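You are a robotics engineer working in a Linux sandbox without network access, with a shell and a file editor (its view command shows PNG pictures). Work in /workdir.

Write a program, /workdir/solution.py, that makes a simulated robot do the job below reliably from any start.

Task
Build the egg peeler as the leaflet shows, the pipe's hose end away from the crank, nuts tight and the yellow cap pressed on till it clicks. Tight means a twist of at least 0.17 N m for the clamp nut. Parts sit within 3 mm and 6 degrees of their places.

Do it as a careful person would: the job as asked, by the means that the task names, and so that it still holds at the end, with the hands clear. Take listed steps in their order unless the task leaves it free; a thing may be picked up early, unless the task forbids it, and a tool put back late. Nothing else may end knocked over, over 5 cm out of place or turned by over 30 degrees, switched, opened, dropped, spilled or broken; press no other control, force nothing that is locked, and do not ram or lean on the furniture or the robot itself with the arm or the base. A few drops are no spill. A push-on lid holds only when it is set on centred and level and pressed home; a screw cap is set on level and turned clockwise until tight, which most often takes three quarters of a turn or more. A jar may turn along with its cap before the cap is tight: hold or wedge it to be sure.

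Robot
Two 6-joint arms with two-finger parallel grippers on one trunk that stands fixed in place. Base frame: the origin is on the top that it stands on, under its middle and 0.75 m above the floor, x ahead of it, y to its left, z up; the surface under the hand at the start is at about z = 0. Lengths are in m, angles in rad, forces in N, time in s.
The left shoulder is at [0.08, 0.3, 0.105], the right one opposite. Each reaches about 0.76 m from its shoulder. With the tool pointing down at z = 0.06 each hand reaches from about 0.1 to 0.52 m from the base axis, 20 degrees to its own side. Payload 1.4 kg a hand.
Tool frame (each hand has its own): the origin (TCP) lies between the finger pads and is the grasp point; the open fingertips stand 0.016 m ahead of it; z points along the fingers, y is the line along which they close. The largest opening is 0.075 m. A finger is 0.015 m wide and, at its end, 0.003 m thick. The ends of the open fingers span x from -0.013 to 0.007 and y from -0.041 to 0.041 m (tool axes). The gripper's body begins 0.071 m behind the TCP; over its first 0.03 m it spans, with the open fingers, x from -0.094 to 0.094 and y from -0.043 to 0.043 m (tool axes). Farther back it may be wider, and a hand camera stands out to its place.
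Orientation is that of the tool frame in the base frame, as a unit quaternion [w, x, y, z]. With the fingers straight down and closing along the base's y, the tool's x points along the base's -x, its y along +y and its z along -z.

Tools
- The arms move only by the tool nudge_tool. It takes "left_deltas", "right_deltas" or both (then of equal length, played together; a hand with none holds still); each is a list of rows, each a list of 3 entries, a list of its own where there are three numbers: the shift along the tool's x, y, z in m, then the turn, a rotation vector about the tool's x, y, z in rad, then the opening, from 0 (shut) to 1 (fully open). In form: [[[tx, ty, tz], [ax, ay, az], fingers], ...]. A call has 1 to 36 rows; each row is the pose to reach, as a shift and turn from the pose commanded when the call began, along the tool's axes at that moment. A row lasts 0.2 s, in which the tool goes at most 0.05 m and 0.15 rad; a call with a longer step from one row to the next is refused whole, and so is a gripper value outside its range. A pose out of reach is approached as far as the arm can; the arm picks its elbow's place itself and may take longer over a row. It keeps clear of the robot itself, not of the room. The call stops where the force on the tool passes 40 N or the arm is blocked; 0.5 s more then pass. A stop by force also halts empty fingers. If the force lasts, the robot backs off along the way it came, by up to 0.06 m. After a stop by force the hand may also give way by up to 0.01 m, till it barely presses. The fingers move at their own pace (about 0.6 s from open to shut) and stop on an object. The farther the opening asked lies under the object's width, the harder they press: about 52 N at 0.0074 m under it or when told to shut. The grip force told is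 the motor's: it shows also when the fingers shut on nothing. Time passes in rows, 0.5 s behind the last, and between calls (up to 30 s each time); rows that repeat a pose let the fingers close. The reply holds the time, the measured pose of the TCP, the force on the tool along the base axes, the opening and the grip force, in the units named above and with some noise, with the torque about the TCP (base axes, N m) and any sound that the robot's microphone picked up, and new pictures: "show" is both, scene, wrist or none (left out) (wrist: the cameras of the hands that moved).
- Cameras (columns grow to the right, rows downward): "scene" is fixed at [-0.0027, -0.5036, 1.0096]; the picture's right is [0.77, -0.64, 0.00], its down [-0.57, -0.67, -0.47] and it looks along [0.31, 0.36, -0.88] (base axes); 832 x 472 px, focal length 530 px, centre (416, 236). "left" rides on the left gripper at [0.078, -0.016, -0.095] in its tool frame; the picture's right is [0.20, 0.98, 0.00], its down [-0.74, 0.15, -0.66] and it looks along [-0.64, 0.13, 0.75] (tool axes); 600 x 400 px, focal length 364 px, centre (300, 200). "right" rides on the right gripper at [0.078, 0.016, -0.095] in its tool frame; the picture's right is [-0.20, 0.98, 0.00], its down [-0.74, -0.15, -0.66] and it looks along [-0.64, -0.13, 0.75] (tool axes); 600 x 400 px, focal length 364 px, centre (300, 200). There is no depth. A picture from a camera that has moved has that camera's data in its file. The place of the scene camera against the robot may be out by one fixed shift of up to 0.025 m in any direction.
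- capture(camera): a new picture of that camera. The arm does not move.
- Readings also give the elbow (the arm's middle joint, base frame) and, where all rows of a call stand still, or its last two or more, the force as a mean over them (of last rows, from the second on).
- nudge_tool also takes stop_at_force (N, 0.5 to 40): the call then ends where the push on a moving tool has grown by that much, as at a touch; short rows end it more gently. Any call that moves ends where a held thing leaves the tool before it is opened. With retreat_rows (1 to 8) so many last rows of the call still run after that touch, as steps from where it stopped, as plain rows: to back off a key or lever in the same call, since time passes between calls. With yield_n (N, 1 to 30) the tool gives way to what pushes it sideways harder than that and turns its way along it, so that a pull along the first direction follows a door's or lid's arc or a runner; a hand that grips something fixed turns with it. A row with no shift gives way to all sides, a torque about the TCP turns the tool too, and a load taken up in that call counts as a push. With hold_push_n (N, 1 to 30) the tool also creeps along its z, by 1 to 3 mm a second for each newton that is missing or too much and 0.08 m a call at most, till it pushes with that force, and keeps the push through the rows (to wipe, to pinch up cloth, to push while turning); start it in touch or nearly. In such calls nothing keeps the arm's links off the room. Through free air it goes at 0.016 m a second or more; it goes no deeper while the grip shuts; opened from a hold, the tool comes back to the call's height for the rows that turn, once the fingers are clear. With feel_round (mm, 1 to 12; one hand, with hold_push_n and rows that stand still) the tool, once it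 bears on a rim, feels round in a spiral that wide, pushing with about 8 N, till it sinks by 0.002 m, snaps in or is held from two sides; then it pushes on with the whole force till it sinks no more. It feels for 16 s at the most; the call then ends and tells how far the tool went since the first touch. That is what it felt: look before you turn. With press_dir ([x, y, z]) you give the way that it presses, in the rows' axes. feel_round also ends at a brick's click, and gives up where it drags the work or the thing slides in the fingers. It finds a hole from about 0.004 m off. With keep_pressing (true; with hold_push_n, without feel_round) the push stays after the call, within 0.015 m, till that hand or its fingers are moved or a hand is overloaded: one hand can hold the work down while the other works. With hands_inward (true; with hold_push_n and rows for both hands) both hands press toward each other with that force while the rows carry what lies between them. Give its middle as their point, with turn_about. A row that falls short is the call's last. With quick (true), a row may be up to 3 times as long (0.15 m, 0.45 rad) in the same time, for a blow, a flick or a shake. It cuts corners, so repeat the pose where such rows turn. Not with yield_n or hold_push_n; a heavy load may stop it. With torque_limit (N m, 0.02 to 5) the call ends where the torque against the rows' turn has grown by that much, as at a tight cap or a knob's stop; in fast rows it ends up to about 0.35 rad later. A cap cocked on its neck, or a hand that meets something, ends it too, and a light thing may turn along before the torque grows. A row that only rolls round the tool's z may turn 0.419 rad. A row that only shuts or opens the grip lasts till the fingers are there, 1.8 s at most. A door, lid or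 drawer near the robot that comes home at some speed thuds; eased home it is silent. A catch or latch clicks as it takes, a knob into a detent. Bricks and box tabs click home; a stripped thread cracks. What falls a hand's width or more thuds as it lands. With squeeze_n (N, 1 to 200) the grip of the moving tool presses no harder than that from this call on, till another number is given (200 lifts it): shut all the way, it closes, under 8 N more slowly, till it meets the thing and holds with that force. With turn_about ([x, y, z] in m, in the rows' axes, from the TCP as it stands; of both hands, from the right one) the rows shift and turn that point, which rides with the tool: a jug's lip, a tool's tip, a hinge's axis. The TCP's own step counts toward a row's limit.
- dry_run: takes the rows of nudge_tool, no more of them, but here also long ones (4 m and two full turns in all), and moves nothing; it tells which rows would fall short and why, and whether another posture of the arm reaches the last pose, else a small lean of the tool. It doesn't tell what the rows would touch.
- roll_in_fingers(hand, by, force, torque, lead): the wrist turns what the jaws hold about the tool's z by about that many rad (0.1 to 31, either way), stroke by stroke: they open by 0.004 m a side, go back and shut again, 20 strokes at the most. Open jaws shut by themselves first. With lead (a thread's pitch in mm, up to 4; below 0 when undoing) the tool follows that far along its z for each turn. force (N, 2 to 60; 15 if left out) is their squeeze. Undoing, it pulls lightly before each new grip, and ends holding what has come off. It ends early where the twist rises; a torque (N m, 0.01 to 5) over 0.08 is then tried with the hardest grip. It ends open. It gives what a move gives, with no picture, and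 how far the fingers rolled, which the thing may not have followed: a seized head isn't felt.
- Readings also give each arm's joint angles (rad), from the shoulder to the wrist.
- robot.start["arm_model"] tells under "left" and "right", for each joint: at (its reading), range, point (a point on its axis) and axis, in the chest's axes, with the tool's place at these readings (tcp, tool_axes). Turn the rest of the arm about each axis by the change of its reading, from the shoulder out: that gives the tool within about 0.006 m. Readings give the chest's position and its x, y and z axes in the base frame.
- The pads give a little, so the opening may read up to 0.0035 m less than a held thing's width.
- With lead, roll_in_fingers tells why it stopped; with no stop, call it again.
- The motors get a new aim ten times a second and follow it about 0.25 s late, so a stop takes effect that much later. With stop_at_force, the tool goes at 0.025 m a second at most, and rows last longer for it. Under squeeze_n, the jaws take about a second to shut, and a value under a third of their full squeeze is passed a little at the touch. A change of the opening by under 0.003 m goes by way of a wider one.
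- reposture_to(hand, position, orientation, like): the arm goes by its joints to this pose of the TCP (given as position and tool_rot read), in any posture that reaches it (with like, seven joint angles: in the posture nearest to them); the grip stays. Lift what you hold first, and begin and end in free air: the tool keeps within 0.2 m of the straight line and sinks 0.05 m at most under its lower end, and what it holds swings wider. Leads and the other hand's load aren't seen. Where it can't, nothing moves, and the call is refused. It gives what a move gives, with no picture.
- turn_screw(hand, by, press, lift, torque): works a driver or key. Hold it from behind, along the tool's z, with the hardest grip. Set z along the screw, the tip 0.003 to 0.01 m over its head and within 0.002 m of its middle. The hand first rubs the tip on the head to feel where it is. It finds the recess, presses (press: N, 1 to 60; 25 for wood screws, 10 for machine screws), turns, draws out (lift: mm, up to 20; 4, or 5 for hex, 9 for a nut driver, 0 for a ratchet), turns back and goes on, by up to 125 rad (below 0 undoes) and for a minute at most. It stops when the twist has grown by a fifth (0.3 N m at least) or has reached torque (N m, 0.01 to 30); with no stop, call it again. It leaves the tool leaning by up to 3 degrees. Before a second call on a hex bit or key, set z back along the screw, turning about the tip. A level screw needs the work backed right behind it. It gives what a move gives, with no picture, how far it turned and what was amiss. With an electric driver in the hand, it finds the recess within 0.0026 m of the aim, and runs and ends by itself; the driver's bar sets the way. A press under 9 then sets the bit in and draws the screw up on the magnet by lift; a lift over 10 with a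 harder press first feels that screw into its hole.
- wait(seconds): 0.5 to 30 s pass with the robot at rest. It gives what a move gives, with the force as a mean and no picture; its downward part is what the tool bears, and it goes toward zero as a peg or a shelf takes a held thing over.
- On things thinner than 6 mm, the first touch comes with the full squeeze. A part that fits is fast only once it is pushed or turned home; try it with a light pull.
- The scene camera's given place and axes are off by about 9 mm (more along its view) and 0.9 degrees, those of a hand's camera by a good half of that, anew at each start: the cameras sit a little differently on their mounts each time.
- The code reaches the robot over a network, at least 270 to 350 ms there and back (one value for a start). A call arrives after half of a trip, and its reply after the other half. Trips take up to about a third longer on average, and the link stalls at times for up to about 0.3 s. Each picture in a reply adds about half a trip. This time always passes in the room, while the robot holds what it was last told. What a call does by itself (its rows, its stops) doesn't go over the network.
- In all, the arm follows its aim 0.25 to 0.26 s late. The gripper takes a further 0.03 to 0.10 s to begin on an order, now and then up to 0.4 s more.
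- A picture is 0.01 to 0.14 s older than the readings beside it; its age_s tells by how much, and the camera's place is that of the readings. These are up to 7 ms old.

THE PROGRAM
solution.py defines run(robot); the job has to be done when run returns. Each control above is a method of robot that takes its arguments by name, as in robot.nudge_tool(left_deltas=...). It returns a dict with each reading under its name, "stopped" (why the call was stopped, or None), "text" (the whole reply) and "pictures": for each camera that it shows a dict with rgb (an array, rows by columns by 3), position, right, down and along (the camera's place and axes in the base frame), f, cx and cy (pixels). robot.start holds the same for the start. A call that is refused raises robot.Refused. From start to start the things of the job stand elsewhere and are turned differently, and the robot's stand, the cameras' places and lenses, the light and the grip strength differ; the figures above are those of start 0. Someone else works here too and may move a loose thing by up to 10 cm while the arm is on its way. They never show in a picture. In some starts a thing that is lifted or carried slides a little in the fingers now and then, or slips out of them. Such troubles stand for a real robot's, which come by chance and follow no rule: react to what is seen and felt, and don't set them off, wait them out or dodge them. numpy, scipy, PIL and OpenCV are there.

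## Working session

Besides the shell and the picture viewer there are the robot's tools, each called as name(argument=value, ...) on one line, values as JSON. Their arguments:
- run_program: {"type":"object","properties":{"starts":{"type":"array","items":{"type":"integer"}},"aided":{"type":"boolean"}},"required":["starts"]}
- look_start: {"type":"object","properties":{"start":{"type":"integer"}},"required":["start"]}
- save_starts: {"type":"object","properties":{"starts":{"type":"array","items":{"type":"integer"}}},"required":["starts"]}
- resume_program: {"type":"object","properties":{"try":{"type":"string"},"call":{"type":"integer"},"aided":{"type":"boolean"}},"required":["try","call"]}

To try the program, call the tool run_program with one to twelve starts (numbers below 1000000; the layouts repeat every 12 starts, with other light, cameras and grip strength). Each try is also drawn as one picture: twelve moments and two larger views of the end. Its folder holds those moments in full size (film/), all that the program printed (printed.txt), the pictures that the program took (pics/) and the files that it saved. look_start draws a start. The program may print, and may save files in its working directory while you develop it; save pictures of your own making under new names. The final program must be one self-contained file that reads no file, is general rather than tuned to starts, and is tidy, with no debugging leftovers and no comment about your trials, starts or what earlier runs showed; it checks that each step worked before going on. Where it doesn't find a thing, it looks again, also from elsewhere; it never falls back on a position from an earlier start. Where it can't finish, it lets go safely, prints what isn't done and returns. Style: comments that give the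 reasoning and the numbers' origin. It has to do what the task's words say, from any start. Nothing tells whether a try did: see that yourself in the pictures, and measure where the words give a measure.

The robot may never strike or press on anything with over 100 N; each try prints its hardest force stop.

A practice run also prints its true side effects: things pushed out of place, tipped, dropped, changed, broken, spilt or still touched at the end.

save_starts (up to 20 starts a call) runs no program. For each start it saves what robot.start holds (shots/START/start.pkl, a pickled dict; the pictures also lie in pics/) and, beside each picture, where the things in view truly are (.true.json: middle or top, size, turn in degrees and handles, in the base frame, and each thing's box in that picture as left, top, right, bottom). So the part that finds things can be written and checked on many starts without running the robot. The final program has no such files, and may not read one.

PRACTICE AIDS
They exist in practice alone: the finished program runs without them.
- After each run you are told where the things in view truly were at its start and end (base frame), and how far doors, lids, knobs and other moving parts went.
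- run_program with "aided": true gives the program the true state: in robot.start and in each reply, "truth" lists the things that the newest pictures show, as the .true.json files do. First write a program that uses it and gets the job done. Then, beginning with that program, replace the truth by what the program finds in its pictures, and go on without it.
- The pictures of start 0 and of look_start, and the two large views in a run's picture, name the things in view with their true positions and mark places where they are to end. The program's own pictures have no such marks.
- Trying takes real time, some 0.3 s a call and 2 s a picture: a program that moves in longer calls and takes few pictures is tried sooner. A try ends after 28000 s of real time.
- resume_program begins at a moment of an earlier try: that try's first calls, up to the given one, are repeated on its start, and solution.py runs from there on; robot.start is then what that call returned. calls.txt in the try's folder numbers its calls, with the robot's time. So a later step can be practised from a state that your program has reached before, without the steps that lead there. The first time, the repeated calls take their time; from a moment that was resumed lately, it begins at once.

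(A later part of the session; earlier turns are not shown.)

View /workdir/v/a.png

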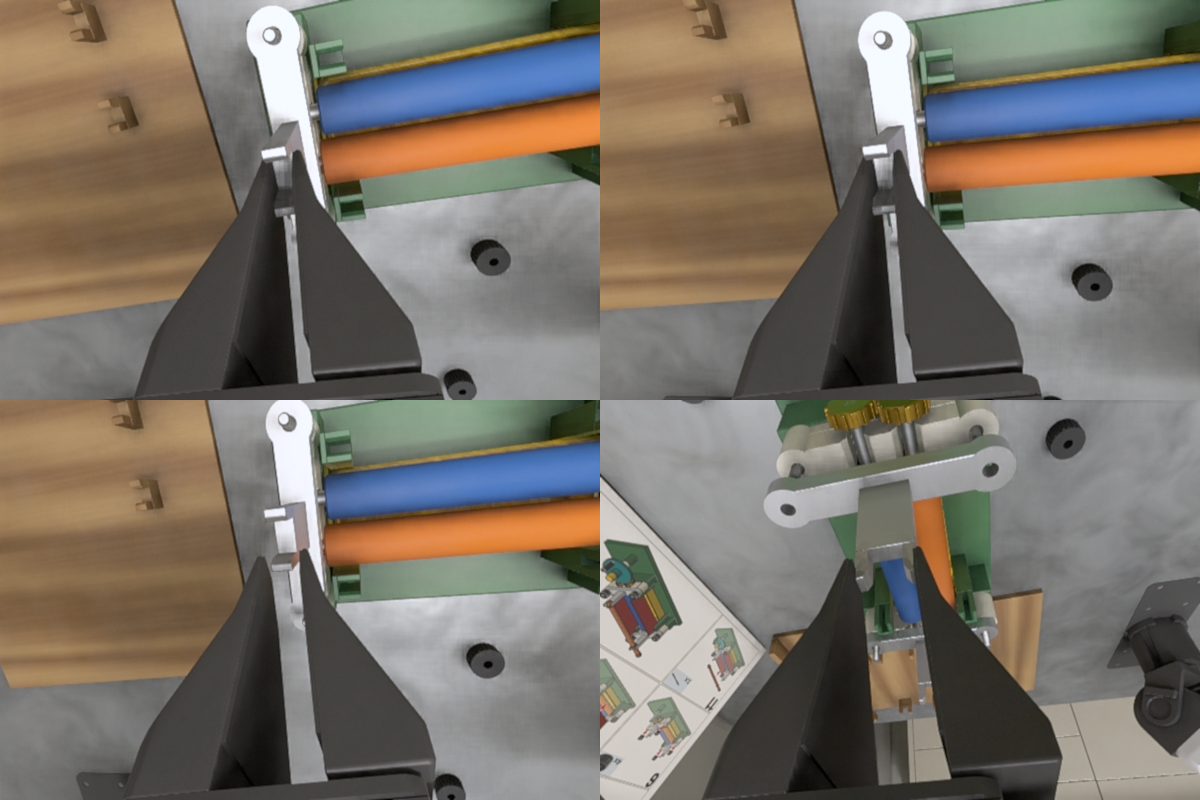

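```bash
cd /workdir && ls && wc -l src/*.py
```

```text
__pycache__
cal3.pkl
crops.py
dev.py
dev2.py
devtools.py
dims.py
dims2.py
edit.py
fr.pkl
fr2.pkl
kin.py
lay.py
lib.py
mont.py
o1.txt
o2.txt
pics
runs
shots
solution.py
src
start0
t1.py
t10.py
t11.py
t12.py
t13.py
t14.py
t15.py
t16.py
t17.py
t18.py
t19.py
t2.py
t20.py
t21.py
t22.py
t23.py
t24.py
t25.py
t26.py
t3.py
t4.py
t5.py
t6.py
t7.py
t8.py
t9.py
v
vis0.py
  246 src/a_geom.py
  159 src/b_models.py
  349 src/c_vision.py
   66 src/d_kin.py
  126 src/e_arm.py
  208 src/f_scene.py
  124 src/g_reach.py
  126 src/h_motion.py
  185 src/i_survey.py
  173 src/j_job.py
 1762 total
```

```bash
cd /workdir && cat src/a_geom.py src/b_models.py
```

```text
import itertools
from collections import namedtuple

import cv2
import numpy as np
from numpy.lib.stride_tricks import sliding_window_view
from scipy.spatial import ConvexHull
from scipy.spatial.transform import Rotation

MM = 0.001
DEG = np.pi / 180
EX, EY, EZ = np.eye(3)
HANDS = ("left", "right")


# ---------------------------------------------------------------- poses

def unit(v):
    return v / np.linalg.norm(v, axis=-1, keepdims=True)


def rot(vector):
    return cv2.Rodrigues(np.asarray(vector, float))[0]


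def rotvec(R):
    return Rotation.from_matrix(R).as_rotvec()


def pose(R=None, p=(0, 0, 0)):
    T = np.eye(4)
    if R is not None:
        T[:3, :3] = R
    T[:3, 3] = p
    return T


def shift(x=0.0, y=0.0, z=0.0):
    return pose(None, (x, y, z))


def turn(axis, angle):
    return pose(rot(np.asarray(axis, float) * angle))


def turns(axis, angles):
    """Poses turned about coordinate axis number `axis`, one for each angle."""
    angles = np.asarray(angles, float)
    T = np.zeros(angles.shape + (4, 4)) + np.eye(4)
    i, j = (axis + 1) % 3, (axis + 2) % 3
    T[..., i, i] = T[..., j, j] = np.cos(angles)
    T[..., j, i], T[..., i, j] = np.sin(angles), -np.sin(angles)
    return T


def inv(T):
    return pose(T[:3, :3].T, -T[:3, :3].T @ T[:3, 3])


def apply(T, X):
    return np.asarray(X) @ T[:3, :3].T + T[:3, 3]


def nudged(T, step):
    """T shifted by step[:3] and turned about its own origin by step[3:], in outer axes."""
    return pose(rot(step[3:]) @ T[:3, :3], T[:3, 3] + step[:3])


def gap_between(A, B):
    """The step for which nudged(B, step) is A."""
    return np.r_[A[:3, 3] - B[:3, 3], rotvec(A[:3, :3] @ B[:3, :3].T)]


def heading(v):
    return np.arctan2(v[1], v[0])


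def wrap(angle):
    return (angle + np.pi) % (2 * np.pi) - np.pi


def swing(a, b):
    """The smallest rotation that takes direction a to direction b."""
    a, b = unit(np.asarray(a, float)), unit(np.asarray(b, float))
    axis = np.cross(a, b)
    size = np.linalg.norm(axis)
    if size < 1e-9:
        return np.eye(3) if a @ b > 0 else rot(np.pi * across(a)[0])
    return rot(axis / size * np.arctan2(size, a @ b))


def thinned(rows, most):
    return rows[np.linspace(0, len(rows) - 1, min(len(rows), most)).astype(int)]


def across(axis):
    """Two unit vectors square to the axis and to each other."""
    u = unit(np.cross(axis, EX if abs(axis[0]) < 0.8 else EY))
    return u, np.cross(axis, u)


# ---------------------------------------------------------------- solid models

class Solid:
    """A convex body: its bounding planes, its corners and points along its edges.
    `painted` tells whether it has the main colour of the thing that it belongs to."""

    def __init__(self, corners, painted):
        self.painted = painted
        self.corners = np.asarray(corners, float)
        planes = ConvexHull(self.corners).equations
        self.planes = planes[np.unique(np.round(planes, 5), axis=0, return_index=True)[1]]
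        self.barrel = None
        self.edges = []

    def with_straight_edges(self):
        touches = np.abs(self.corners @ self.planes[:, :3].T + self.planes[:, 3]) < 1e-6
        for i, j in itertools.combinations(range(len(self.corners)), 2):
            if (touches[i] & touches[j]).sum() >= 2:
                self.edges.append(line_points(self.corners[i], self.corners[j]))
        return self


EDGE_STEP = 1.5 * MM


def line_points(a, b):
    n = max(1, int(np.linalg.norm(b - a) / EDGE_STEP))
    s = (np.arange(n)[:, None] + 0.5) / n
    return np.c_[a + s * (b - a), np.tile(unit(b - a), (n, 1))]


def circle_points(centre, axis, radius, n=None):
    u, v = across(axis)
    n = n or max(16, int(2 * np.pi * radius / EDGE_STEP))
    a = 2 * np.pi * np.arange(n)[:, None] / n
    return np.c_[centre + radius * (np.cos(a) * u + np.sin(a) * v), np.cos(a) * v - np.sin(a) * u]


def hull(corners_mm, painted=True):
    return Solid(np.array(corners_mm, float) * MM, painted).with_straight_edges()


def box(xs, ys, zs, painted=True):
    return hull(list(itertools.product(xs, ys, zs)), painted)


def slab(xs, outline_yz):
    return hull([(x, y, z) for x in xs for y, z in outline_yz])


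def rod(axis, through, radius, span, painted=True):
    """A cylinder along a coordinate axis; all lengths in mm."""
    ends = [(np.array(through, float) + axis * s) * MM for s in span]
    solid = Solid(np.vstack([circle_points(e, axis, radius * MM, 16)[:, :3] for e in ends]), painted)
    solid.edges = [circle_points(e, axis, radius * MM) for e in ends]
    solid.barrel = np.r_[ends[0], ends[1], radius * MM]
    return solid


def post(x, y, radius, zs, painted=True):
    return rod(EZ, (x, y, 0), radius, zs, painted)


def bore(x, y, z, radius):
    """The rim of an upright hole: seen as an edge, but it hides nothing."""
    return circle_points(np.array([x, y, z]) * MM, EZ, radius * MM)


class Shape:
    """A union of solids, with the edges that a camera can see of it."""

    def __init__(self, solids, rims=()):
        self.solids = solids
        self.planes = np.vstack([s.planes for s in solids])
        self.first = np.cumsum([0] + [len(s.planes) for s in solids[:-1]])
        self.corners = np.vstack([s.corners for s in solids])
        self.radius = np.linalg.norm(self.corners - self.corners.mean(0), axis=1).max()
        self.barrels = [s.barrel for s in solids if s.barrel is not None]
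        edges = np.vstack([e for s in solids for e in s.edges])
        self.edges = np.vstack([edges[self._creased(edges)], *rims])
        self.body = self._body_points()

    def _body_points(self):
        """Two dozen points spread through the parts that have the main colour."""
        chance = np.random.default_rng(0)
        painted = [s for s in self.solids if s.painted]
        sizes = np.array([ConvexHull(s.corners).area for s in painted])
        picks = [painted[k].corners for k in chance.choice(len(painted), 24, p=sizes / sizes.sum())]
        return np.array([0.25 * c.mean(0) + 0.75 * chance.dirichlet(np.full(len(c), 1 / len(c))) @ c
                         for c in picks])

    def _creased(self, edges):
        """Where solids join flush there is no edge: the body fills half a turn around it."""
        X, t = edges[:, :3], edges[:, 3:]
        u = unit(np.cross(t, [0.31, 0.57, 0.76]))
        v = np.cross(t, u)
        filled = np.mean([self.depth(X + 0.6 * MM * (np.cos(a) * u + np.sin(a) * v)) > 0
                          for a in np.arange(24) * np.pi / 12], axis=0)
        return (filled < 0.44) | ((filled > 0.6) & (filled < 0.9))

    def depth(self, X):
        """How far points lie inside the shape; below zero, about how far outside."""
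        out = X @ self.planes[:, :3].T + self.planes[:, 3]
        return -np.maximum.reduceat(out, self.first, axis=1).min(axis=1)

    def outline(self, eye):
        """Edge points and their directions, with the sides of the cylinders as seen from eye."""
        lines = [self.edges]
        for barrel in self.barrels:
            a, b, radius = barrel[:3], barrel[3:6], barrel[6]
            axis = unit(b - a)
            to_eye = (eye - a) - axis * ((eye - a) @ axis)
            far = np.linalg.norm(to_eye)
            if far > 1.05 * radius:
                near = to_eye / far
                side = np.cross(axis, near) * np.sqrt(1 - (radius / far) ** 2)
                for sign in (-1, 1):
                    rim = radius * (near * radius / far + sign * side)
                    lines.append(line_points(a + rim, b + rim))
        return np.vstack(lines)

    def hides(self, X, eye, grow=-0.25 * MM):
        """Whether the shape, grown by so much, lies between the points and the eye."""
        normals = self.planes[:, :3].astype(np.float32)
        start = X.astype(np.float32) @ normals.T + (self.planes[:, 3] - grow).astype(np.float32)
        rate = (eye - X).astype(np.float32) @ normals.T
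        rate[np.abs(rate) < 1e-9] = 1e-9
        t = -start / rate
        enter = np.maximum.reduceat(np.where(rate < 0, t, 0), self.first, axis=1)
        leave = np.minimum.reduceat(np.where(rate > 0, t, 1), self.first, axis=1)
        return (np.maximum(enter, 0) < np.minimum(leave, 1)).any(axis=1)


class Group:
    """Shapes at fixed poses, which can be fitted to a picture as one."""

    def __init__(self, members):
        self.members = [(shape, T, inv(T)) for shape, T in members]

    def outline(self, eye):
        parts = [(shape.outline(apply(back, eye)), T) for shape, T, back in self.members]
        return np.vstack([np.c_[apply(T, e[:, :3]), e[:, 3:] @ T[:3, :3].T] for e, T in parts])

    def hides(self, X, eye):
        return np.any([shape.hides(apply(back, X), apply(back, eye)) for shape, _, back in self.members], axis=0)


# ---------------------------------------------------------------- the kit
# Sizes are in mm, measured on the parts. The frame's origin is on the table under the middle
# of its plate, with x toward the crank; most other origins are at the part's middle.

PIERS, STUD_Y, ROLLER_Y, GUARD_Y, SPINDLE_XY = (-125, 45), 47, 13, 35, (113, -13)
PLATE_TOP, PIER_TOP, STUD_TOP, SLOT_FLOOR, BOSS_TOP, SPINDLE_TOP = 16, 49.6, 99.6, 60.5, 48, 105.4
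BOTH = (-1, 1)


def frame_shape():
    solids = [box((-149.5, 149.5), (-64.5, 64.5), (4, PLATE_TOP)),
              post(*SPINDLE_XY, 10.75, (PLATE_TOP, BOSS_TOP)),
              post(*SPINDLE_XY, 4.9, (BOSS_TOP, SPINDLE_TOP), False)]
    for x, inward in zip(PIERS, (1, -1)):
        solids.append(box((x - 10.5, x + 10.5), (-58.5, 58.5), (PLATE_TOP, PIER_TOP)))
        back, wall, mouth = x + inward * np.array([13.2, 15.45, 27.3])
        for side in BOTH:
            y = side * GUARD_Y
            solids += [post(x, side * STUD_Y, 2.7, (PIER_TOP, STUD_TOP), False),
                       box((back, mouth), (y - 6.6, y + 6.6), (PLATE_TOP, SLOT_FLOOR)),
                       box((back, wall), (y - 6.6, y + 6.6), (SLOT_FLOOR, 82))]
            solids += [box((wall, mouth), (y + 2.8 * s, y + 6.6 * s), (SLOT_FLOOR, 82)) for s in BOTH]
    return Shape(solids)


def pan_shape():
    def wall(xs, ys):
        return hull([(x - lean * np.sign(x), y - lean * np.sign(y), z)
                     for x in xs for y in ys for z, lean in ((-11, 0.5), (13.6, 0))])
    return Shape([box((-72, 72), (-26.6, 26.6), (-14, -11))]
                 + [wall((-72.5, 72.5), (24.7 * s, 27.1 * s)) for s in BOTH]
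                 + [wall((70.1 * s, 72.5 * s), (-27.1, 27.1)) for s in BOTH])


def block_shape():
    bar = (-8.95, 8.95)
    middle = [(-8.3, -4.5), (8.3, -4.5), (8.3, 9.2), (5.7, 13), (-5.7, 13), (-8.3, 9.2)]
    outer = [(47, -4.5), (47, 13), (20.3, 13), (17.7, 9.2), (17.7, -4.5)]
    return Shape([box(bar, (-47, 47), (-13, -4.5)), slab(bar, middle)]
                 + [post(0, STUD_Y * s, 11, (-13, 13)) for s in BOTH]
                 + [slab(bar, [(y * s, z) for y, z in outer]) for s in BOTH],
                 [bore(0, STUD_Y * s, z, 3.5) for s in BOTH for z in (-13, 13)])


def clamp_shape():
    """Its origin is 20 mm over its underside."""
    prong = [(11.3, 30), (11.3, 44), (8.5, 44), (6.7, 41), (6.7, 30)]
    return Shape([box((-8.9, 8.9), (-47, 47), (-20, -11.7)),
                  box((-3.85, 3.85), (-11.3, 11.3), (-11.7, 30))]
                 + [post(0, STUD_Y * s, 11, (-20, -11.7)) for s in BOTH]
                 + [slab((-3.85, 3.85), [(y * s, z) for y, z in prong]) for s in BOTH],
                 [bore(0, STUD_Y * s, z, 3.35) for s in BOTH for z in (-20, -11.7)])


def shaft(radius, span, painted=True):
    return rod(EX, (0, 0, 0), radius, span, painted)


def roller_shape(driven):
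    """Its origin is in the middle of the rubber; the gears are toward +x."""
    solids = [shaft(12, (-73, 73)), shaft(13, (98.2, 106), False),
              shaft(4, (-99.5, 117.6 if driven else 98.2), False)]
    return Shape(solids + [shaft(8.5, (117.6, 127.5), False)] * driven)


def pipe_shape():
    """Its origin is midway between the collars; the hose end is toward -x."""
    return Shape([shaft(6, (-112.1, 93.6)), shaft(6.65, (-123.7, -112.1), False)]
                 + [shaft(9.2, (78 * s - 1.2, 78 * s + 1.2)) for s in BOTH])


def ring_shape(radius, height, hole):
    return Shape([post(0, 0, radius, (-height / 2, height / 2))],
                 [bore(0, 0, s * height / 2, hole) for s in BOTH])


def wheel_shape():
    """Its origin is on its axis, 10 mm over its underside; the handle is toward +x."""
    return Shape([post(0, 0, 40, (-10, -2)), post(0, 0, 11.9, (-2, 12)),
                  post(31, 0, 6.75, (-2, 30), False)], [bore(0, 0, z, 5.15) for z in (-10, 12)])


def cap_shape():
    return Shape([post(0, 0, 9.9, (-8, 5))])


TRAY_RIM = Shape([box((152, 160), (-125, 125), (8, 29))])


def tray_shape(fittings):
    return Shape([box((-160, 160), (-125, 125), (0, 8)), *TRAY_RIM.solids, *fittings])


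def cradles():
    places = [(x, y, 11) for x in (-11, 44) for y in (-73, 97)] + [(101, y, 13) for y in (-73, 50)]
    return [box((x - w, x + w), (y - 4, y + 4), (8, 30), False) for x, y, w in places]


def pegs():
    return ([post(-133, y, 2.5, (8, 17), False) for y in (-90, -30, 30, 90)]
            + [post(-12, 80, 4, (8, 19), False), post(69, -74, 4, (8, 19), False)]
            + [box((x - 8.5, x + 8.5), (y - 4.5, y + 4.5), (8, 20), False) for x in (55, 110) for y in (4, 96)])


def leaflet_shape():
    """An A3 sheet on a stand, leaning back by 29 degrees; the origin is under its lower edge."""
    return Shape([hull([(x + back, y, z) for x, z in ((0, 2), (147, 267)) for back in (0, 2) for y in (-210, 210)])])


class Kind:
    """A kind of thing. `ups` are the directions of its own that can point up when it lies loose;
    `spin` is the axis about which it is round, `flips` those of half turns that leave it alike.
    `facing` marks furnishings, which are set up with their front toward the robot."""

    def __init__(self, name, shape, colour, count=1, ups=(EZ,), spin=None, flips=(), facing=False):
        self.name, self.shape, self.colour, self.count = name, shape, colour, count
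        self.spin, self.facing = spin, facing
        self.twins = [np.eye(4)] + [turn(axis, np.pi) for axis in flips]
        self.radius = np.linalg.norm(shape.corners, axis=1).max()
        self.rests = [pose(swing(up, EZ), (0, 0, -(shape.corners @ unit(up)).min())) for up in ups]

    def nearest(self, T, other):
        """Of the poses that look just like T, the one that is turned least against `other`."""
        options = [T @ twin for twin in self.twins]
        if self.spin is not None:
            options = [pose(swing(other[:3, :3] @ self.spin, A[:3, :3] @ self.spin) @ other[:3, :3], A[:3, 3])
                       for A in options]
        return max(options, key=lambda A: np.trace(A[:3, :3].T @ other[:3, :3]))

    def apart(self, T, other):
        """About how far the points of this kind of thing lie apart in two poses."""
        step = gap_between(self.nearest(T, other), other)
        return np.linalg.norm(step[:3]) + self.radius * np.linalg.norm(step[3:])


FRAME = Kind("frame", frame_shape(), "green")
PAN = Kind("shell pan", pan_shape(), "yellow", 1, (EZ, -EZ, EY), flips=[EZ])
BLOCK = Kind("bearing block", block_shape(), "pale", 2, (EZ, -EZ, EX), flips=[EZ])
DRIVE = Kind("drive roller", roller_shape(True), "orange", spin=EX)
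IDLER = Kind("idle roller", roller_shape(False), "blue", spin=EX)
CLAMP = Kind("bearing clamp", clamp_shape(), "pale", 2, (EZ, EX - 0.13 * EZ), flips=[EZ])
NUT = Kind("clamp nut", ring_shape(11.4, 14, 3.1), "dark", 4, (EZ, EX), EZ, [EX])
GUARD = Kind("side guard", Shape([box((-68.6, 68.6), (-1.9, 1.9), (-20.8, 20.8))]), "red", 2,
             (EZ, EY), flips=[EX, EY, EZ])
SPACER = Kind("spacer", ring_shape(11, 26, 5.4), "pale", 1, (EZ, EX), EZ, [EX])
WHEEL = Kind("crank wheel", wheel_shape(), "teal", 1, (EZ, -EZ - 0.41 * EX))
CAP = Kind("spindle cap", cap_shape(), "yellow", 1, (EZ, EX), EZ)
PIPE = Kind("spray pipe", pipe_shape(), "copper", spin=EX)
PARTS = (PAN, BLOCK, DRIVE, IDLER, CLAMP, NUT, GUARD, SPACER, WHEEL, CAP, PIPE)
TRAY = Kind("tray", tray_shape([]), "wood", 2, facing=True)
FITTED_TRAYS = {"left": tray_shape(cradles()), "right": tray_shape(pegs())}
LEAFLET = Kind("leaflet", leaflet_shape(), "pale", facing=True)
WALL = Shape([box((188, 230), (-700, 700), (0, 500))])  # behind the leaflet, in its axes

# Where the long parts lie on the trays while they are in their cradles and holders (mm).
CRADLED = {DRIVE: [(-11, 12, 26)], IDLER: [(44, 12.5, 26)], PIPE: [(101, -12.7, 28)],
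           GUARD: [(55, 50, 31), (110, 50, 31)]}
```

```bash
cd /workdir && cat src/c_vision.py src/d_kin.py
```

```text
# ---------------------------------------------------------------- the gripper as the camera sees it

# Corners of one finger's outline in the tool frame (mm), with y counted from its pad.
FINGER_OUTLINE = np.array([(-52.7, 2.27, -37.45), (-7.04, -0.39, 13.75), (4.67, 0.19, 16.38),
                           (5.92, 2.58, 16.25), (6.21, 7.4, -11.79), (6.36, 22.69, -48.73)])
FINGER_TIP = [(-7, 0, 14), (5, 0, 16.3), (-7, 2.6, 14), (6, 2.6, 16.3),
              (-30, 0, -12), (6.2, 0, -12), (-30, 4, -12), (6.2, 7.4, -12)]
FINGER_ROOT = FINGER_TIP[4:] + [(-82, 0, -70), (6.4, 0, -70), (-82, 8, -70), (6.4, 32, -70)]
FINGER = {side: Shape([hull(np.array(corners) * [1, side, 1]) for corners in (FINGER_TIP, FINGER_ROOT)])
          for side in BOTH}


def fingers_at(tool, gap):
    return [(FINGER[side], tool @ shift(y=side * gap / 2)) for side in BOTH]


class FingerOutline:
    """The edges of the open fingers that stand out against any background."""

    def __init__(self, gap):
        corners = [(FINGER_OUTLINE * [1, side, 1]) * MM + [0, side * gap / 2, 0] for side in BOTH]
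        self.edges = np.vstack([line_points(a, b) for row in corners for a, b in zip(row, row[1:])])

    def outline(self, eye):
        return self.edges

    def hides(self, X, eye):
        return np.zeros(len(X), bool)


# ---------------------------------------------------------------- pictures

# Colours as (hue, spread of hue, least saturation). Hue and saturation are the angle and the
# length of (log red/green, log blue/green), which do not depend on the brightness.
HUES = {"green": (-140, 28, 0.18), "yellow": (-80, 15, 0.42), "orange": (-46, 14, 0.68),
        "copper": (-44, 18, 0.55), "blue": (128, 28, 0.25), "red": (-6, 22, 0.35),
        "teal": (174, 22, 0.16), "wood": (-52, 16, 0.3)}


def ramp(x, low, high):
    return np.clip((x - low) / (high - low), 0, 1)


def gradients(image):
    """Gradients of brightness and of two colour differences, relative to the local brightness."""
    image = cv2.GaussianBlur(image, (0, 0), 0.7)
    grey = image.mean(axis=2)
    layers = np.dstack([grey, image[..., 0] - image[..., 1], image[..., 2] - image[..., 1]])
    level = 32 * (cv2.GaussianBlur(grey, (0, 0), 6) + 30)[..., None]  # 32: the Scharr kernel's gain
    return cv2.Scharr(layers, -1, 1, 0) / level, cv2.Scharr(layers, -1, 0, 1) / level


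def edge_maps(gx, gy, spread):
    """For eight directions, how clearly (0 to 1) an edge facing that way lies near each pixel."""
    xx, xy, yy = (gx ** 2).sum(2), (gx * gy).sum(2), (gy ** 2).sum(2)
    maps = []
    for angle in np.arange(8) * np.pi / 8:
        c, s = np.float32([np.cos(angle), np.sin(angle)])
        along = np.maximum(xx * c * c + 2 * xy * c * s + yy * s * s, 0)
        power = along * (along / (xx + yy + 1e-9)) ** 6
        near = cv2.dilate(power / (power + 0.035 ** 2), np.ones((spread, spread), np.uint8))
        maps.append(cv2.GaussianBlur(near, (0, 0), spread / 3))
    return np.array(maps)


def direction_bin(normal):
    return np.round(np.arctan2(normal[..., 1], normal[..., 0]) * 8 / np.pi).astype(int) % 8


class View:
    """A picture of a hand camera, with the joint angles and the opening that it was taken at."""

    def __init__(self, picture, arm, joints, gap):
        self.arm, self.joints, self.gap = arm, joints, gap
        self.focal = picture["f"]
        self.centre = np.array([picture["cx"], picture["cy"]]) - 0.5
        image = picture["rgb"].astype(np.float32)
        self.height, self.width = image.shape[:2]
        # The table fills much of every picture and is grey: it gives the white balance.
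        sample = image[::4, ::4].reshape(-1, 3) + 1
        grey = sample.mean(axis=1)
        plain = (np.ptp(sample, axis=1) < 0.25 * grey) & (grey > 50)
        if plain.sum() > 200:
            image /= np.median(sample[plain] / grey[plain, None], axis=0)
        self.image = image
        self.gx, self.gy = gradients(image)
        self.refresh()

    def refresh(self):
        """Take the camera's place from the arm's present calibration."""
        self.tool = self.arm.true_tool(self.joints)
        self.pose = self.tool @ self.arm.mount
        self.eye = self.pose[:3, 3]
        self.fingers = fingers_at(self.tool, self.gap)

    def local(self, X):
        return (X - self.eye) @ self.pose[:3, :3]

    def pixels(self, X):
        X = self.local(X)
        return self.centre + self.focal * X[..., :2] / np.maximum(X[..., 2:], 1e-3)

    def frames(self, X):
        """Whether points fall into the picture; its lowest tenth shows the gripper's body."""
        u, v = np.moveaxis(self.pixels(X), -1, 0)
        return (u > 3) & (u < self.width - 4) & (v > 3) & (v < 0.9 * self.height)

    def shows(self, X, hiders=()):
        clear = self.frames(X)
        for shape, T in [*self.fingers, *hiders]:
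            if clear.any():
                back = inv(T)
                clear[clear] = ~shape.hides(apply(back, X[clear]), apply(back, self.eye), 0.7 * MM)
        return clear

    def edges_of(self, shape, T, hiders=(), most=1200):
        """The shape's edge points that are in sight, and their share of those facing the camera."""
        eye = apply(inv(T), self.eye)
        edges = shape.outline(eye)
        framed = self.frames(apply(T, edges[:, :3]))
        edges = thinned(edges[framed], most)
        edges = edges[~shape.hides(edges[:, :3], eye)]
        clear = self.shows(apply(T, edges[:, :3]), hiders)
        return edges[clear], framed.mean() * clear.sum() / max(len(edges), 1)

    def normals(self, X, tangents):
        """In the picture: unit normals of edges, and how little each edge is foreshortened."""
        X, tangents = self.local(X), tangents @ self.pose[:3, :3]
        along = tangents[:, :2] - X[:, :2] / X[:, 2:] * tangents[:, 2:]
        length = np.linalg.norm(along, axis=1) + 1e-9
        return np.c_[-along[:, 1], along[:, 0]] / length[:, None], np.minimum(length, 1)

    def crossings(self, uv, normal, reach):
        """Edges met along each normal: their offsets in pixels and their clearness, 0 to 1."""
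        steps = np.arange(-reach, reach + 0.01, 0.5)
        us, vs = (np.float32(uv[:, [k]] + normal[:, [k]] * steps) for k in (0, 1))
        gx, gy = (cv2.remap(g, us, vs, cv2.INTER_LINEAR) for g in (self.gx, self.gy))
        along = ((gx * normal[:, 0, None, None] + gy * normal[:, 1, None, None]) ** 2).sum(2)
        g = np.sqrt(along) * (along / ((gx ** 2 + gy ** 2).sum(2) + 1e-9)) ** 2
        before, g, after = g[:, :-2], g[:, 1:-1], g[:, 2:]
        peak = (g > before) & (g >= after)
        vertex = (before - after) / np.minimum(before - 2 * g + after, -1e-9)
        return steps[1:-1] + 0.25 * np.where(peak, vertex, 0), peak * g ** 2 / (g ** 2 + 0.03 ** 2)

    def colour_at(self, X, colour):
        uv = np.round(self.pixels(X)).astype(int)
        return likeness(self.image[uv[:, 1], uv[:, 0]], colour)


def likeness(rgb, colour):
    """How well, from 0 to 1, pixels agree with a named colour."""
    a, b = (np.log((rgb[..., k] + 8) / (rgb[..., 1] + 8)) for k in (0, 2))
    saturation, grey = np.hypot(a, b), rgb.mean(axis=-1)
    if colour == "pale":
        return ramp(saturation, 0.36, 0.24) * ramp(grey, 45, 95)
    if colour == "dark":
        return ramp(saturation, 0.3, 0.18) * ramp(grey, 150, 100)
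    hue, spread, least = HUES[colour]
    off = np.abs(wrap(np.arctan2(b, a) - hue * DEG)) / DEG
    return ramp(off, 1.4 * spread, spread) * ramp(saturation, 0.8 * least, least)


# ---------------------------------------------------------------- fitting a model to a picture

Match = namedtuple("Match", "pose score share certainty")


def leeway(level_mm, up_mm, tilt_deg, yaw_deg):
    """A prior on a pose, as the inverse of its variances."""
    return np.diag(1 / np.r_[np.array([level_mm, level_mm, up_mm]) * MM,
                             np.array([tilt_deg, tilt_deg, yaw_deg]) * DEG] ** 2)


def fit(view, shape, T, prior, blurs=(4, 2.5, 1.5, 0.8), hiders=(), expected=None):
    """Move a model until its edges lie on the picture's. Each edge point is drawn to the edges
    within about `blur` pixels; narrowing that step by step sheds the wrong ones."""
    expected = T if expected is None else expected
    for blur in blurs:
        edges, share = view.edges_of(shape, T, hiders)
        if len(edges) < 10:
            return Match(T, 0.0, 0.0, np.zeros((6, 6)))
        X = apply(T, edges[:, :3])
        start = view.pixels(X)
        normal, length = view.normals(X, edges[:, 3:] @ T[:3, :3].T)
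        offsets, clearness = view.crossings(start, normal, np.ceil(2.5 * blur + 1))
        for _ in range(4):
            X = apply(T, edges[:, :3])
            moved = ((view.pixels(X) - start) * normal).sum(1)
            pull = clearness * np.exp(-0.5 * ((offsets - moved[:, None]) / blur) ** 2)
            total = pull.sum(1) + 1e-9
            error = (pull * offsets).sum(1) / total - moved
            weight = total / (total + 0.15) * length * pull.max(1) / (2 * blur) ** 2
            local = view.local(X)
            slope = np.c_[normal, -(normal * local[:, :2]).sum(1) / local[:, 2]]
            slope = slope * view.focal / local[:, 2:] @ view.pose[:3, :3].T
            J = np.c_[slope, np.cross(X - T[:3, 3], slope)]
            certainty = (J * weight[:, None]).T @ J
            T = nudged(T, np.linalg.solve(certainty + prior,
                                          J.T @ (weight * error) + prior @ gap_between(expected, T)))
    return Match(T, (pull.max(1) * length).sum() / length.sum(), share, certainty)


def slid(view, shape, T, reach, hiders=()):
    """T, shifted across the line of sight by up to `reach` to where most of its edges find one."""
    edges, _ = view.edges_of(shape, T, hiders, 400)
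    if len(edges) < 10:
        return T
    X = apply(T, edges[:, :3])
    uv, depth = view.pixels(X), view.local(X)[:, 2].mean()
    normal, length = view.normals(X, edges[:, 3:] @ T[:3, :3].T)
    n = int(np.ceil(reach * view.focal / depth))
    low = np.maximum(uv.min(0).astype(int) - n - 4, 0)
    window = np.s_[low[1]:int(uv[:, 1].max()) + n + 5, low[0]:int(uv[:, 0].max()) + n + 5]
    maps = np.pad(edge_maps(view.gx[window], view.gy[window], 3), ((0, 0), (n, n), (n, n)),
                  constant_values=0.2)
    total = np.zeros((2 * n + 1, 2 * n + 1))
    for (u, v), k, weight in zip(np.round(uv - low).astype(int), direction_bin(normal), length):
        total += weight * maps[k, v:v + 2 * n + 1, u:u + 2 * n + 1]
    row, column = np.unravel_index(total.argmax(), total.shape)
    return shift(*view.pose[:3, :2] @ np.array([column - n, row - n]) * depth / view.focal) @ T


def measure_mount(view):
    """Where the camera sits on the gripper, from the outline of the open fingers."""
    outline = FingerOutline(view.gap)
    X = apply(view.tool, outline.edges[:, :3])
    inside = view.frames(X)
    X = X[inside]
    normal, _ = view.normals(X, outline.edges[inside, 3:] @ view.tool[:3, :3].T)
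    maps = edge_maps(view.gx, view.gy, 3)
    shifts = np.array(list(itertools.product(np.arange(-18, 18.1, 1.5), repeat=3))) * MM
    uv = np.round(view.pixels(X[::2] + shifts[:, None])).astype(int)
    uv = np.clip(uv, 0, [view.width - 1, view.height - 1])
    best = shifts[maps[direction_bin(normal[::2]), uv[..., 1], uv[..., 0]].mean(1).argmax()]
    view.fingers = []
    match = fit(view, outline, shift(*best) @ view.tool, leeway(5, 5, 0.3, 0.3), (3, 2, 1, 0.8))
    return inv(match.pose) @ view.pose, match.score


# ---------------------------------------------------------------- searching a picture

AREA_LOW, AREA_HIGH = np.array([-0.08, -0.8]), np.array([0.8, 0.8])  # all that the arms can reach
SEARCH_HEIGHT = 0.012
TILE = 32


class Overhead:
    """A picture redrawn as from straight above. There a thing keeps its size and, within one
    tile, its look wherever it lies, so a template can be slid over it cheaply."""

    def __init__(self, view, hiders=()):
        self.view = view
        self.low = np.maximum(view.eye[:2] - 0.52, AREA_LOW)
        high = np.minimum(view.eye[:2] + 0.52, AREA_HIGH)
        xs, ys = (self.low[k] + MM * np.arange((high[k] - self.low[k]) // (4 * MM) * 4) for k in (0, 1))
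        X = np.stack([*np.meshgrid(xs, ys), np.full((len(ys), len(xs)), SEARCH_HEIGHT)], -1)
        uv = np.float32(view.pixels(X))
        image = cv2.remap(view.image, uv[..., 0], uv[..., 1], cv2.INTER_LINEAR,
                          borderMode=cv2.BORDER_REPLICATE)
        coarse = X[::4, ::4]
        clear = view.shows(coarse.reshape(-1, 3), hiders).reshape(coarse.shape[:2])
        self.clear = cv2.erode(np.uint8(clear), np.ones((3, 3), np.uint8)).repeat(2, 0).repeat(2, 1) > 0
        self.image = image[::2, ::2].copy()
        self.edges = edge_maps(*gradients(image), 3)[:, ::2, ::2].copy()
        self.found = {}

    def layers(self, colour, step):
        """Eight edge maps and one of the colour, in cells of `step` times 2 mm. What is out of
        sight counts a little, as it speaks neither for nor against."""
        maps = np.concatenate([self.edges, likeness(self.image, colour)[None]])
        if step > 1:
            maps = np.array([cv2.dilate(m, np.ones((2 * step - 1,) * 2, np.uint8)) for m in maps])
        maps = np.where(self.clear, maps, 0.28)[:, ::step, ::step]
        return np.uint8(255 * maps)

    def search(self, kind, rest):
        """Rough poses of things of this kind that lie in its rest of that number, as (score, pose)."""
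        if (kind, rest) not in self.found:
            found = self._search(kind, kind.rests[rest])
            self.found[kind, rest] = sorted(found, key=lambda entry: -entry[0])[:3 + 3 * kind.count]
        return self.found[kind, rest]

    def _search(self, kind, rest):
        step = 2 if kind.radius > 0.14 else 1
        cell = 2 * MM * step
        layers = self.layers(kind.colour, step)
        margin = int(1.6 * kind.radius / cell) + 2 * TILE
        windows = sliding_window_view(np.pad(layers, ((0, 0), (margin, margin), (margin, margin)),
                                             constant_values=70), (TILE, TILE), axis=(1, 2))
        # Only tiles are tried around which there is some of the thing's colour next to edges.
        hint = np.float32((layers[8] > 128) & (layers[:8].max(0) > 150))
        hint = cv2.boxFilter(hint, -1, (TILE + int(0.7 * kind.radius / cell),) * 2, normalize=False)
        found = []
        for row, column in itertools.product(*(range(0, n - TILE // 2, TILE) for n in hint.shape)):
            middle = np.r_[self.low + cell * (np.array([column, row]) + TILE // 2), 0]
            if hint[row + TILE // 2, column + TILE // 2] < 0.8 * kind.radius / cell:
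                continue
            poses = shift(*middle) @ headings_of(kind, rest, cell)
            scores = np.array([self._slide(kind, T, windows, cell, margin) for T in poses])
            for _ in range(min(kind.count, 3)):
                k, v, u = np.unravel_index(scores.argmax(), scores.shape)
                place = shift(cell * (u - TILE // 2), cell * (v - TILE // 2))
                found.append((scores[k, v, u], place @ poses[k]))
                scores[:, max(v - 7, 0):v + 8, max(u - 7, 0):u + 8] = 0
        return found

    def _slide(self, kind, T, windows, cell, margin):
        eye = self.view.eye
        edges = facing_edges(kind, apply(inv(T), eye))
        X = apply(T, np.vstack([edges[:, :3], edges[:, :3] + MM * edges[:, 3:], kind.shape.body]))
        xy = eye[:2] + (X[:, :2] - eye[:2]) * (SEARCH_HEIGHT - eye[2]) / (X[:, 2:] - eye[2])
        n = len(edges)
        along = xy[n:2 * n] - xy[:n]
        cells = np.round((xy - self.low) / cell).astype(int) + margin - TILE // 2
        cells = np.clip(cells, 0, np.array(windows.shape[2:0:-1]) - 1)
        outline = windows[direction_bin(along[:, ::-1] * [-1, 1]), cells[:n, 1], cells[:n, 0]]
        colour = windows[8, cells[2 * n:, 1], cells[2 * n:, 0]]
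        return (outline.sum(0, np.uint16) / (255 * n)
                * (0.4 + 0.6 * colour.sum(0, np.uint16) / (255 * len(colour))))


def headings_of(kind, rest, cell):
    """A way of lying, turned in steps that move the thing's ends by under two cells."""
    if kind.spin is not None and abs(rest[2, :3] @ kind.spin) > 0.99:
        return rest[None]
    if kind.facing:
        return turns(2, np.arange(-30, 31, 3) * DEG) @ rest
    span = np.pi if any(rest[2, :3] @ twin[:3, :3] @ rest[2, :3] > 0.99 for twin in kind.twins[1:]) \
        else 2 * np.pi
    n = int(np.ceil(span * kind.radius / (2.6 * cell)))
    return turns(2, np.arange(n) * span / n) @ rest


FACING_EDGES = {}


def facing_edges(kind, eye):
    """Up to 80 edge points seen from about that direction; kept, as many directions recur."""
    direction = np.round(unit(eye) * 5)
    key = (kind.name, *direction)
    if key not in FACING_EDGES:
        eye = 0.4 * unit(direction)
        edges = kind.shape.outline(eye)
        edges = thinned(edges, 500)
        edges = edges[~kind.shape.hides(edges[:, :3], eye) & (np.abs(edges[:, 3:] @ unit(eye)) < 0.85)]
        FACING_EDGES[key] = thinned(edges, 80)
    return FACING_EDGES[key]


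# ---------------------------------------------------------------- kinematics

# Link lengths and joint ranges as robot.start["arm_model"] gives them. The six joints are
# counted here as azimuth, shoulder, elbow, wrist pitch, wrist yaw and roll, with signs chosen
# so that both arms share one formula.
SIDE = {"left": 1, "right": -1}
BASE = {hand: np.array([0.06, 0.3 * side, 0.0]) for hand, side in SIDE.items()}
SHOULDER_OUT, SHOULDER_UP = 0.02, 0.1049
UPPER_ARM = 0.264
FOREARM, FOREARM_BEND = np.hypot(0.06, 0.245), -np.arctan2(0.06, 0.245)
WRIST_LINK = 0.074
WRIST_IN_TOOL = np.array([-0.044, 0.0, -0.1663])
JOINT_LOW = np.array([-2.58, -1.535, 0.035, -1.535, -1.535, -2.059])
JOINT_HIGH = np.array([2.58, 2.059, 3.054, 1.535, 1.535, 2.059])


def skeleton(hand, q):
    """Shoulder, elbow, wrist pitch joint and wrist centre for joint angles q (..., 6)."""
    slopes = np.cumsum(q[..., 1:4], axis=-1) + [0, FOREARM_BEND, 0]
    lengths = np.array([UPPER_ARM, FOREARM, WRIST_LINK])
    none = np.zeros_like(slopes[..., :1])
    out = SHOULDER_OUT + np.cumsum(np.concatenate([none, lengths * np.sin(slopes)], -1), -1)
    up = SHOULDER_UP + np.cumsum(np.concatenate([none, lengths * np.cos(slopes)], -1), -1)
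    return BASE[hand] + np.stack([out * np.cos(q[..., :1]), out * np.sin(q[..., :1]), up], -1)


def tool_pose(hand, q):
    T = (turns(2, q[..., 0]) @ turns(1, q[..., 1:4].sum(-1))
         @ turns(0, q[..., 4]) @ turns(2, q[..., 5]))
    T[..., :3, 3] = skeleton(hand, q)[..., 3, :] - T[..., :3, :3] @ WRIST_IN_TOOL
    return T


def bend_arm(azimuth, out, up, pitch, yaw, roll):
    """Joint angles that put the wrist centre so far out and up; NaN where it is too far."""
    out = out - SHOULDER_OUT - WRIST_LINK * np.sin(pitch)
    up = up - SHOULDER_UP - WRIST_LINK * np.cos(pitch)
    cosine = (out ** 2 + up ** 2 - UPPER_ARM ** 2 - FOREARM ** 2) / (2 * UPPER_ARM * FOREARM)
    bend = np.arccos(np.where(np.abs(cosine) < 1, cosine, np.nan))
    shoulder = np.arctan2(out, up) - np.arctan2(FOREARM * np.sin(bend),
                                                UPPER_ARM + FOREARM * np.cos(bend))
    elbow = bend - FOREARM_BEND
    return np.stack([azimuth, shoulder, elbow, pitch - shoulder - elbow, yaw, roll], -1)


def joint_angles(hand, T):
    wrist = T[..., :3, 3] + T[..., :3, :3] @ WRIST_IN_TOOL - BASE[hand]
    azimuth = np.arctan2(wrist[..., 1], wrist[..., 0])
    R = turns(2, -azimuth) @ T
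    return bend_arm(azimuth, np.hypot(wrist[..., 0], wrist[..., 1]), wrist[..., 2],
                    np.arctan2(R[..., 0, 2], R[..., 2, 2]) % (2 * np.pi),
                    -np.arcsin(np.clip(R[..., 1, 2], -1, 1)), np.arctan2(R[..., 1, 0], R[..., 1, 1]))


def joint_room(q):
    """How far the joint nearest to its limit is from it; below zero, out of reach."""
    return np.nan_to_num(np.minimum(q - JOINT_LOW, JOINT_HIGH - q).min(-1), nan=-1.0)


def camera_mount(hand):
    """The hand camera in the tool frame, as the robot's data sheet gives it."""
    s = -SIDE[hand]
    axes = [[-0.2030 * s, -0.7383, -0.6431], [0.9792, -0.1530 * s, -0.1335 * s], [0, -0.6569, 0.7540]]
    return pose(Rotation.from_matrix(axes).as_matrix(), (0.078, 0.016 * s, -0.095))
```

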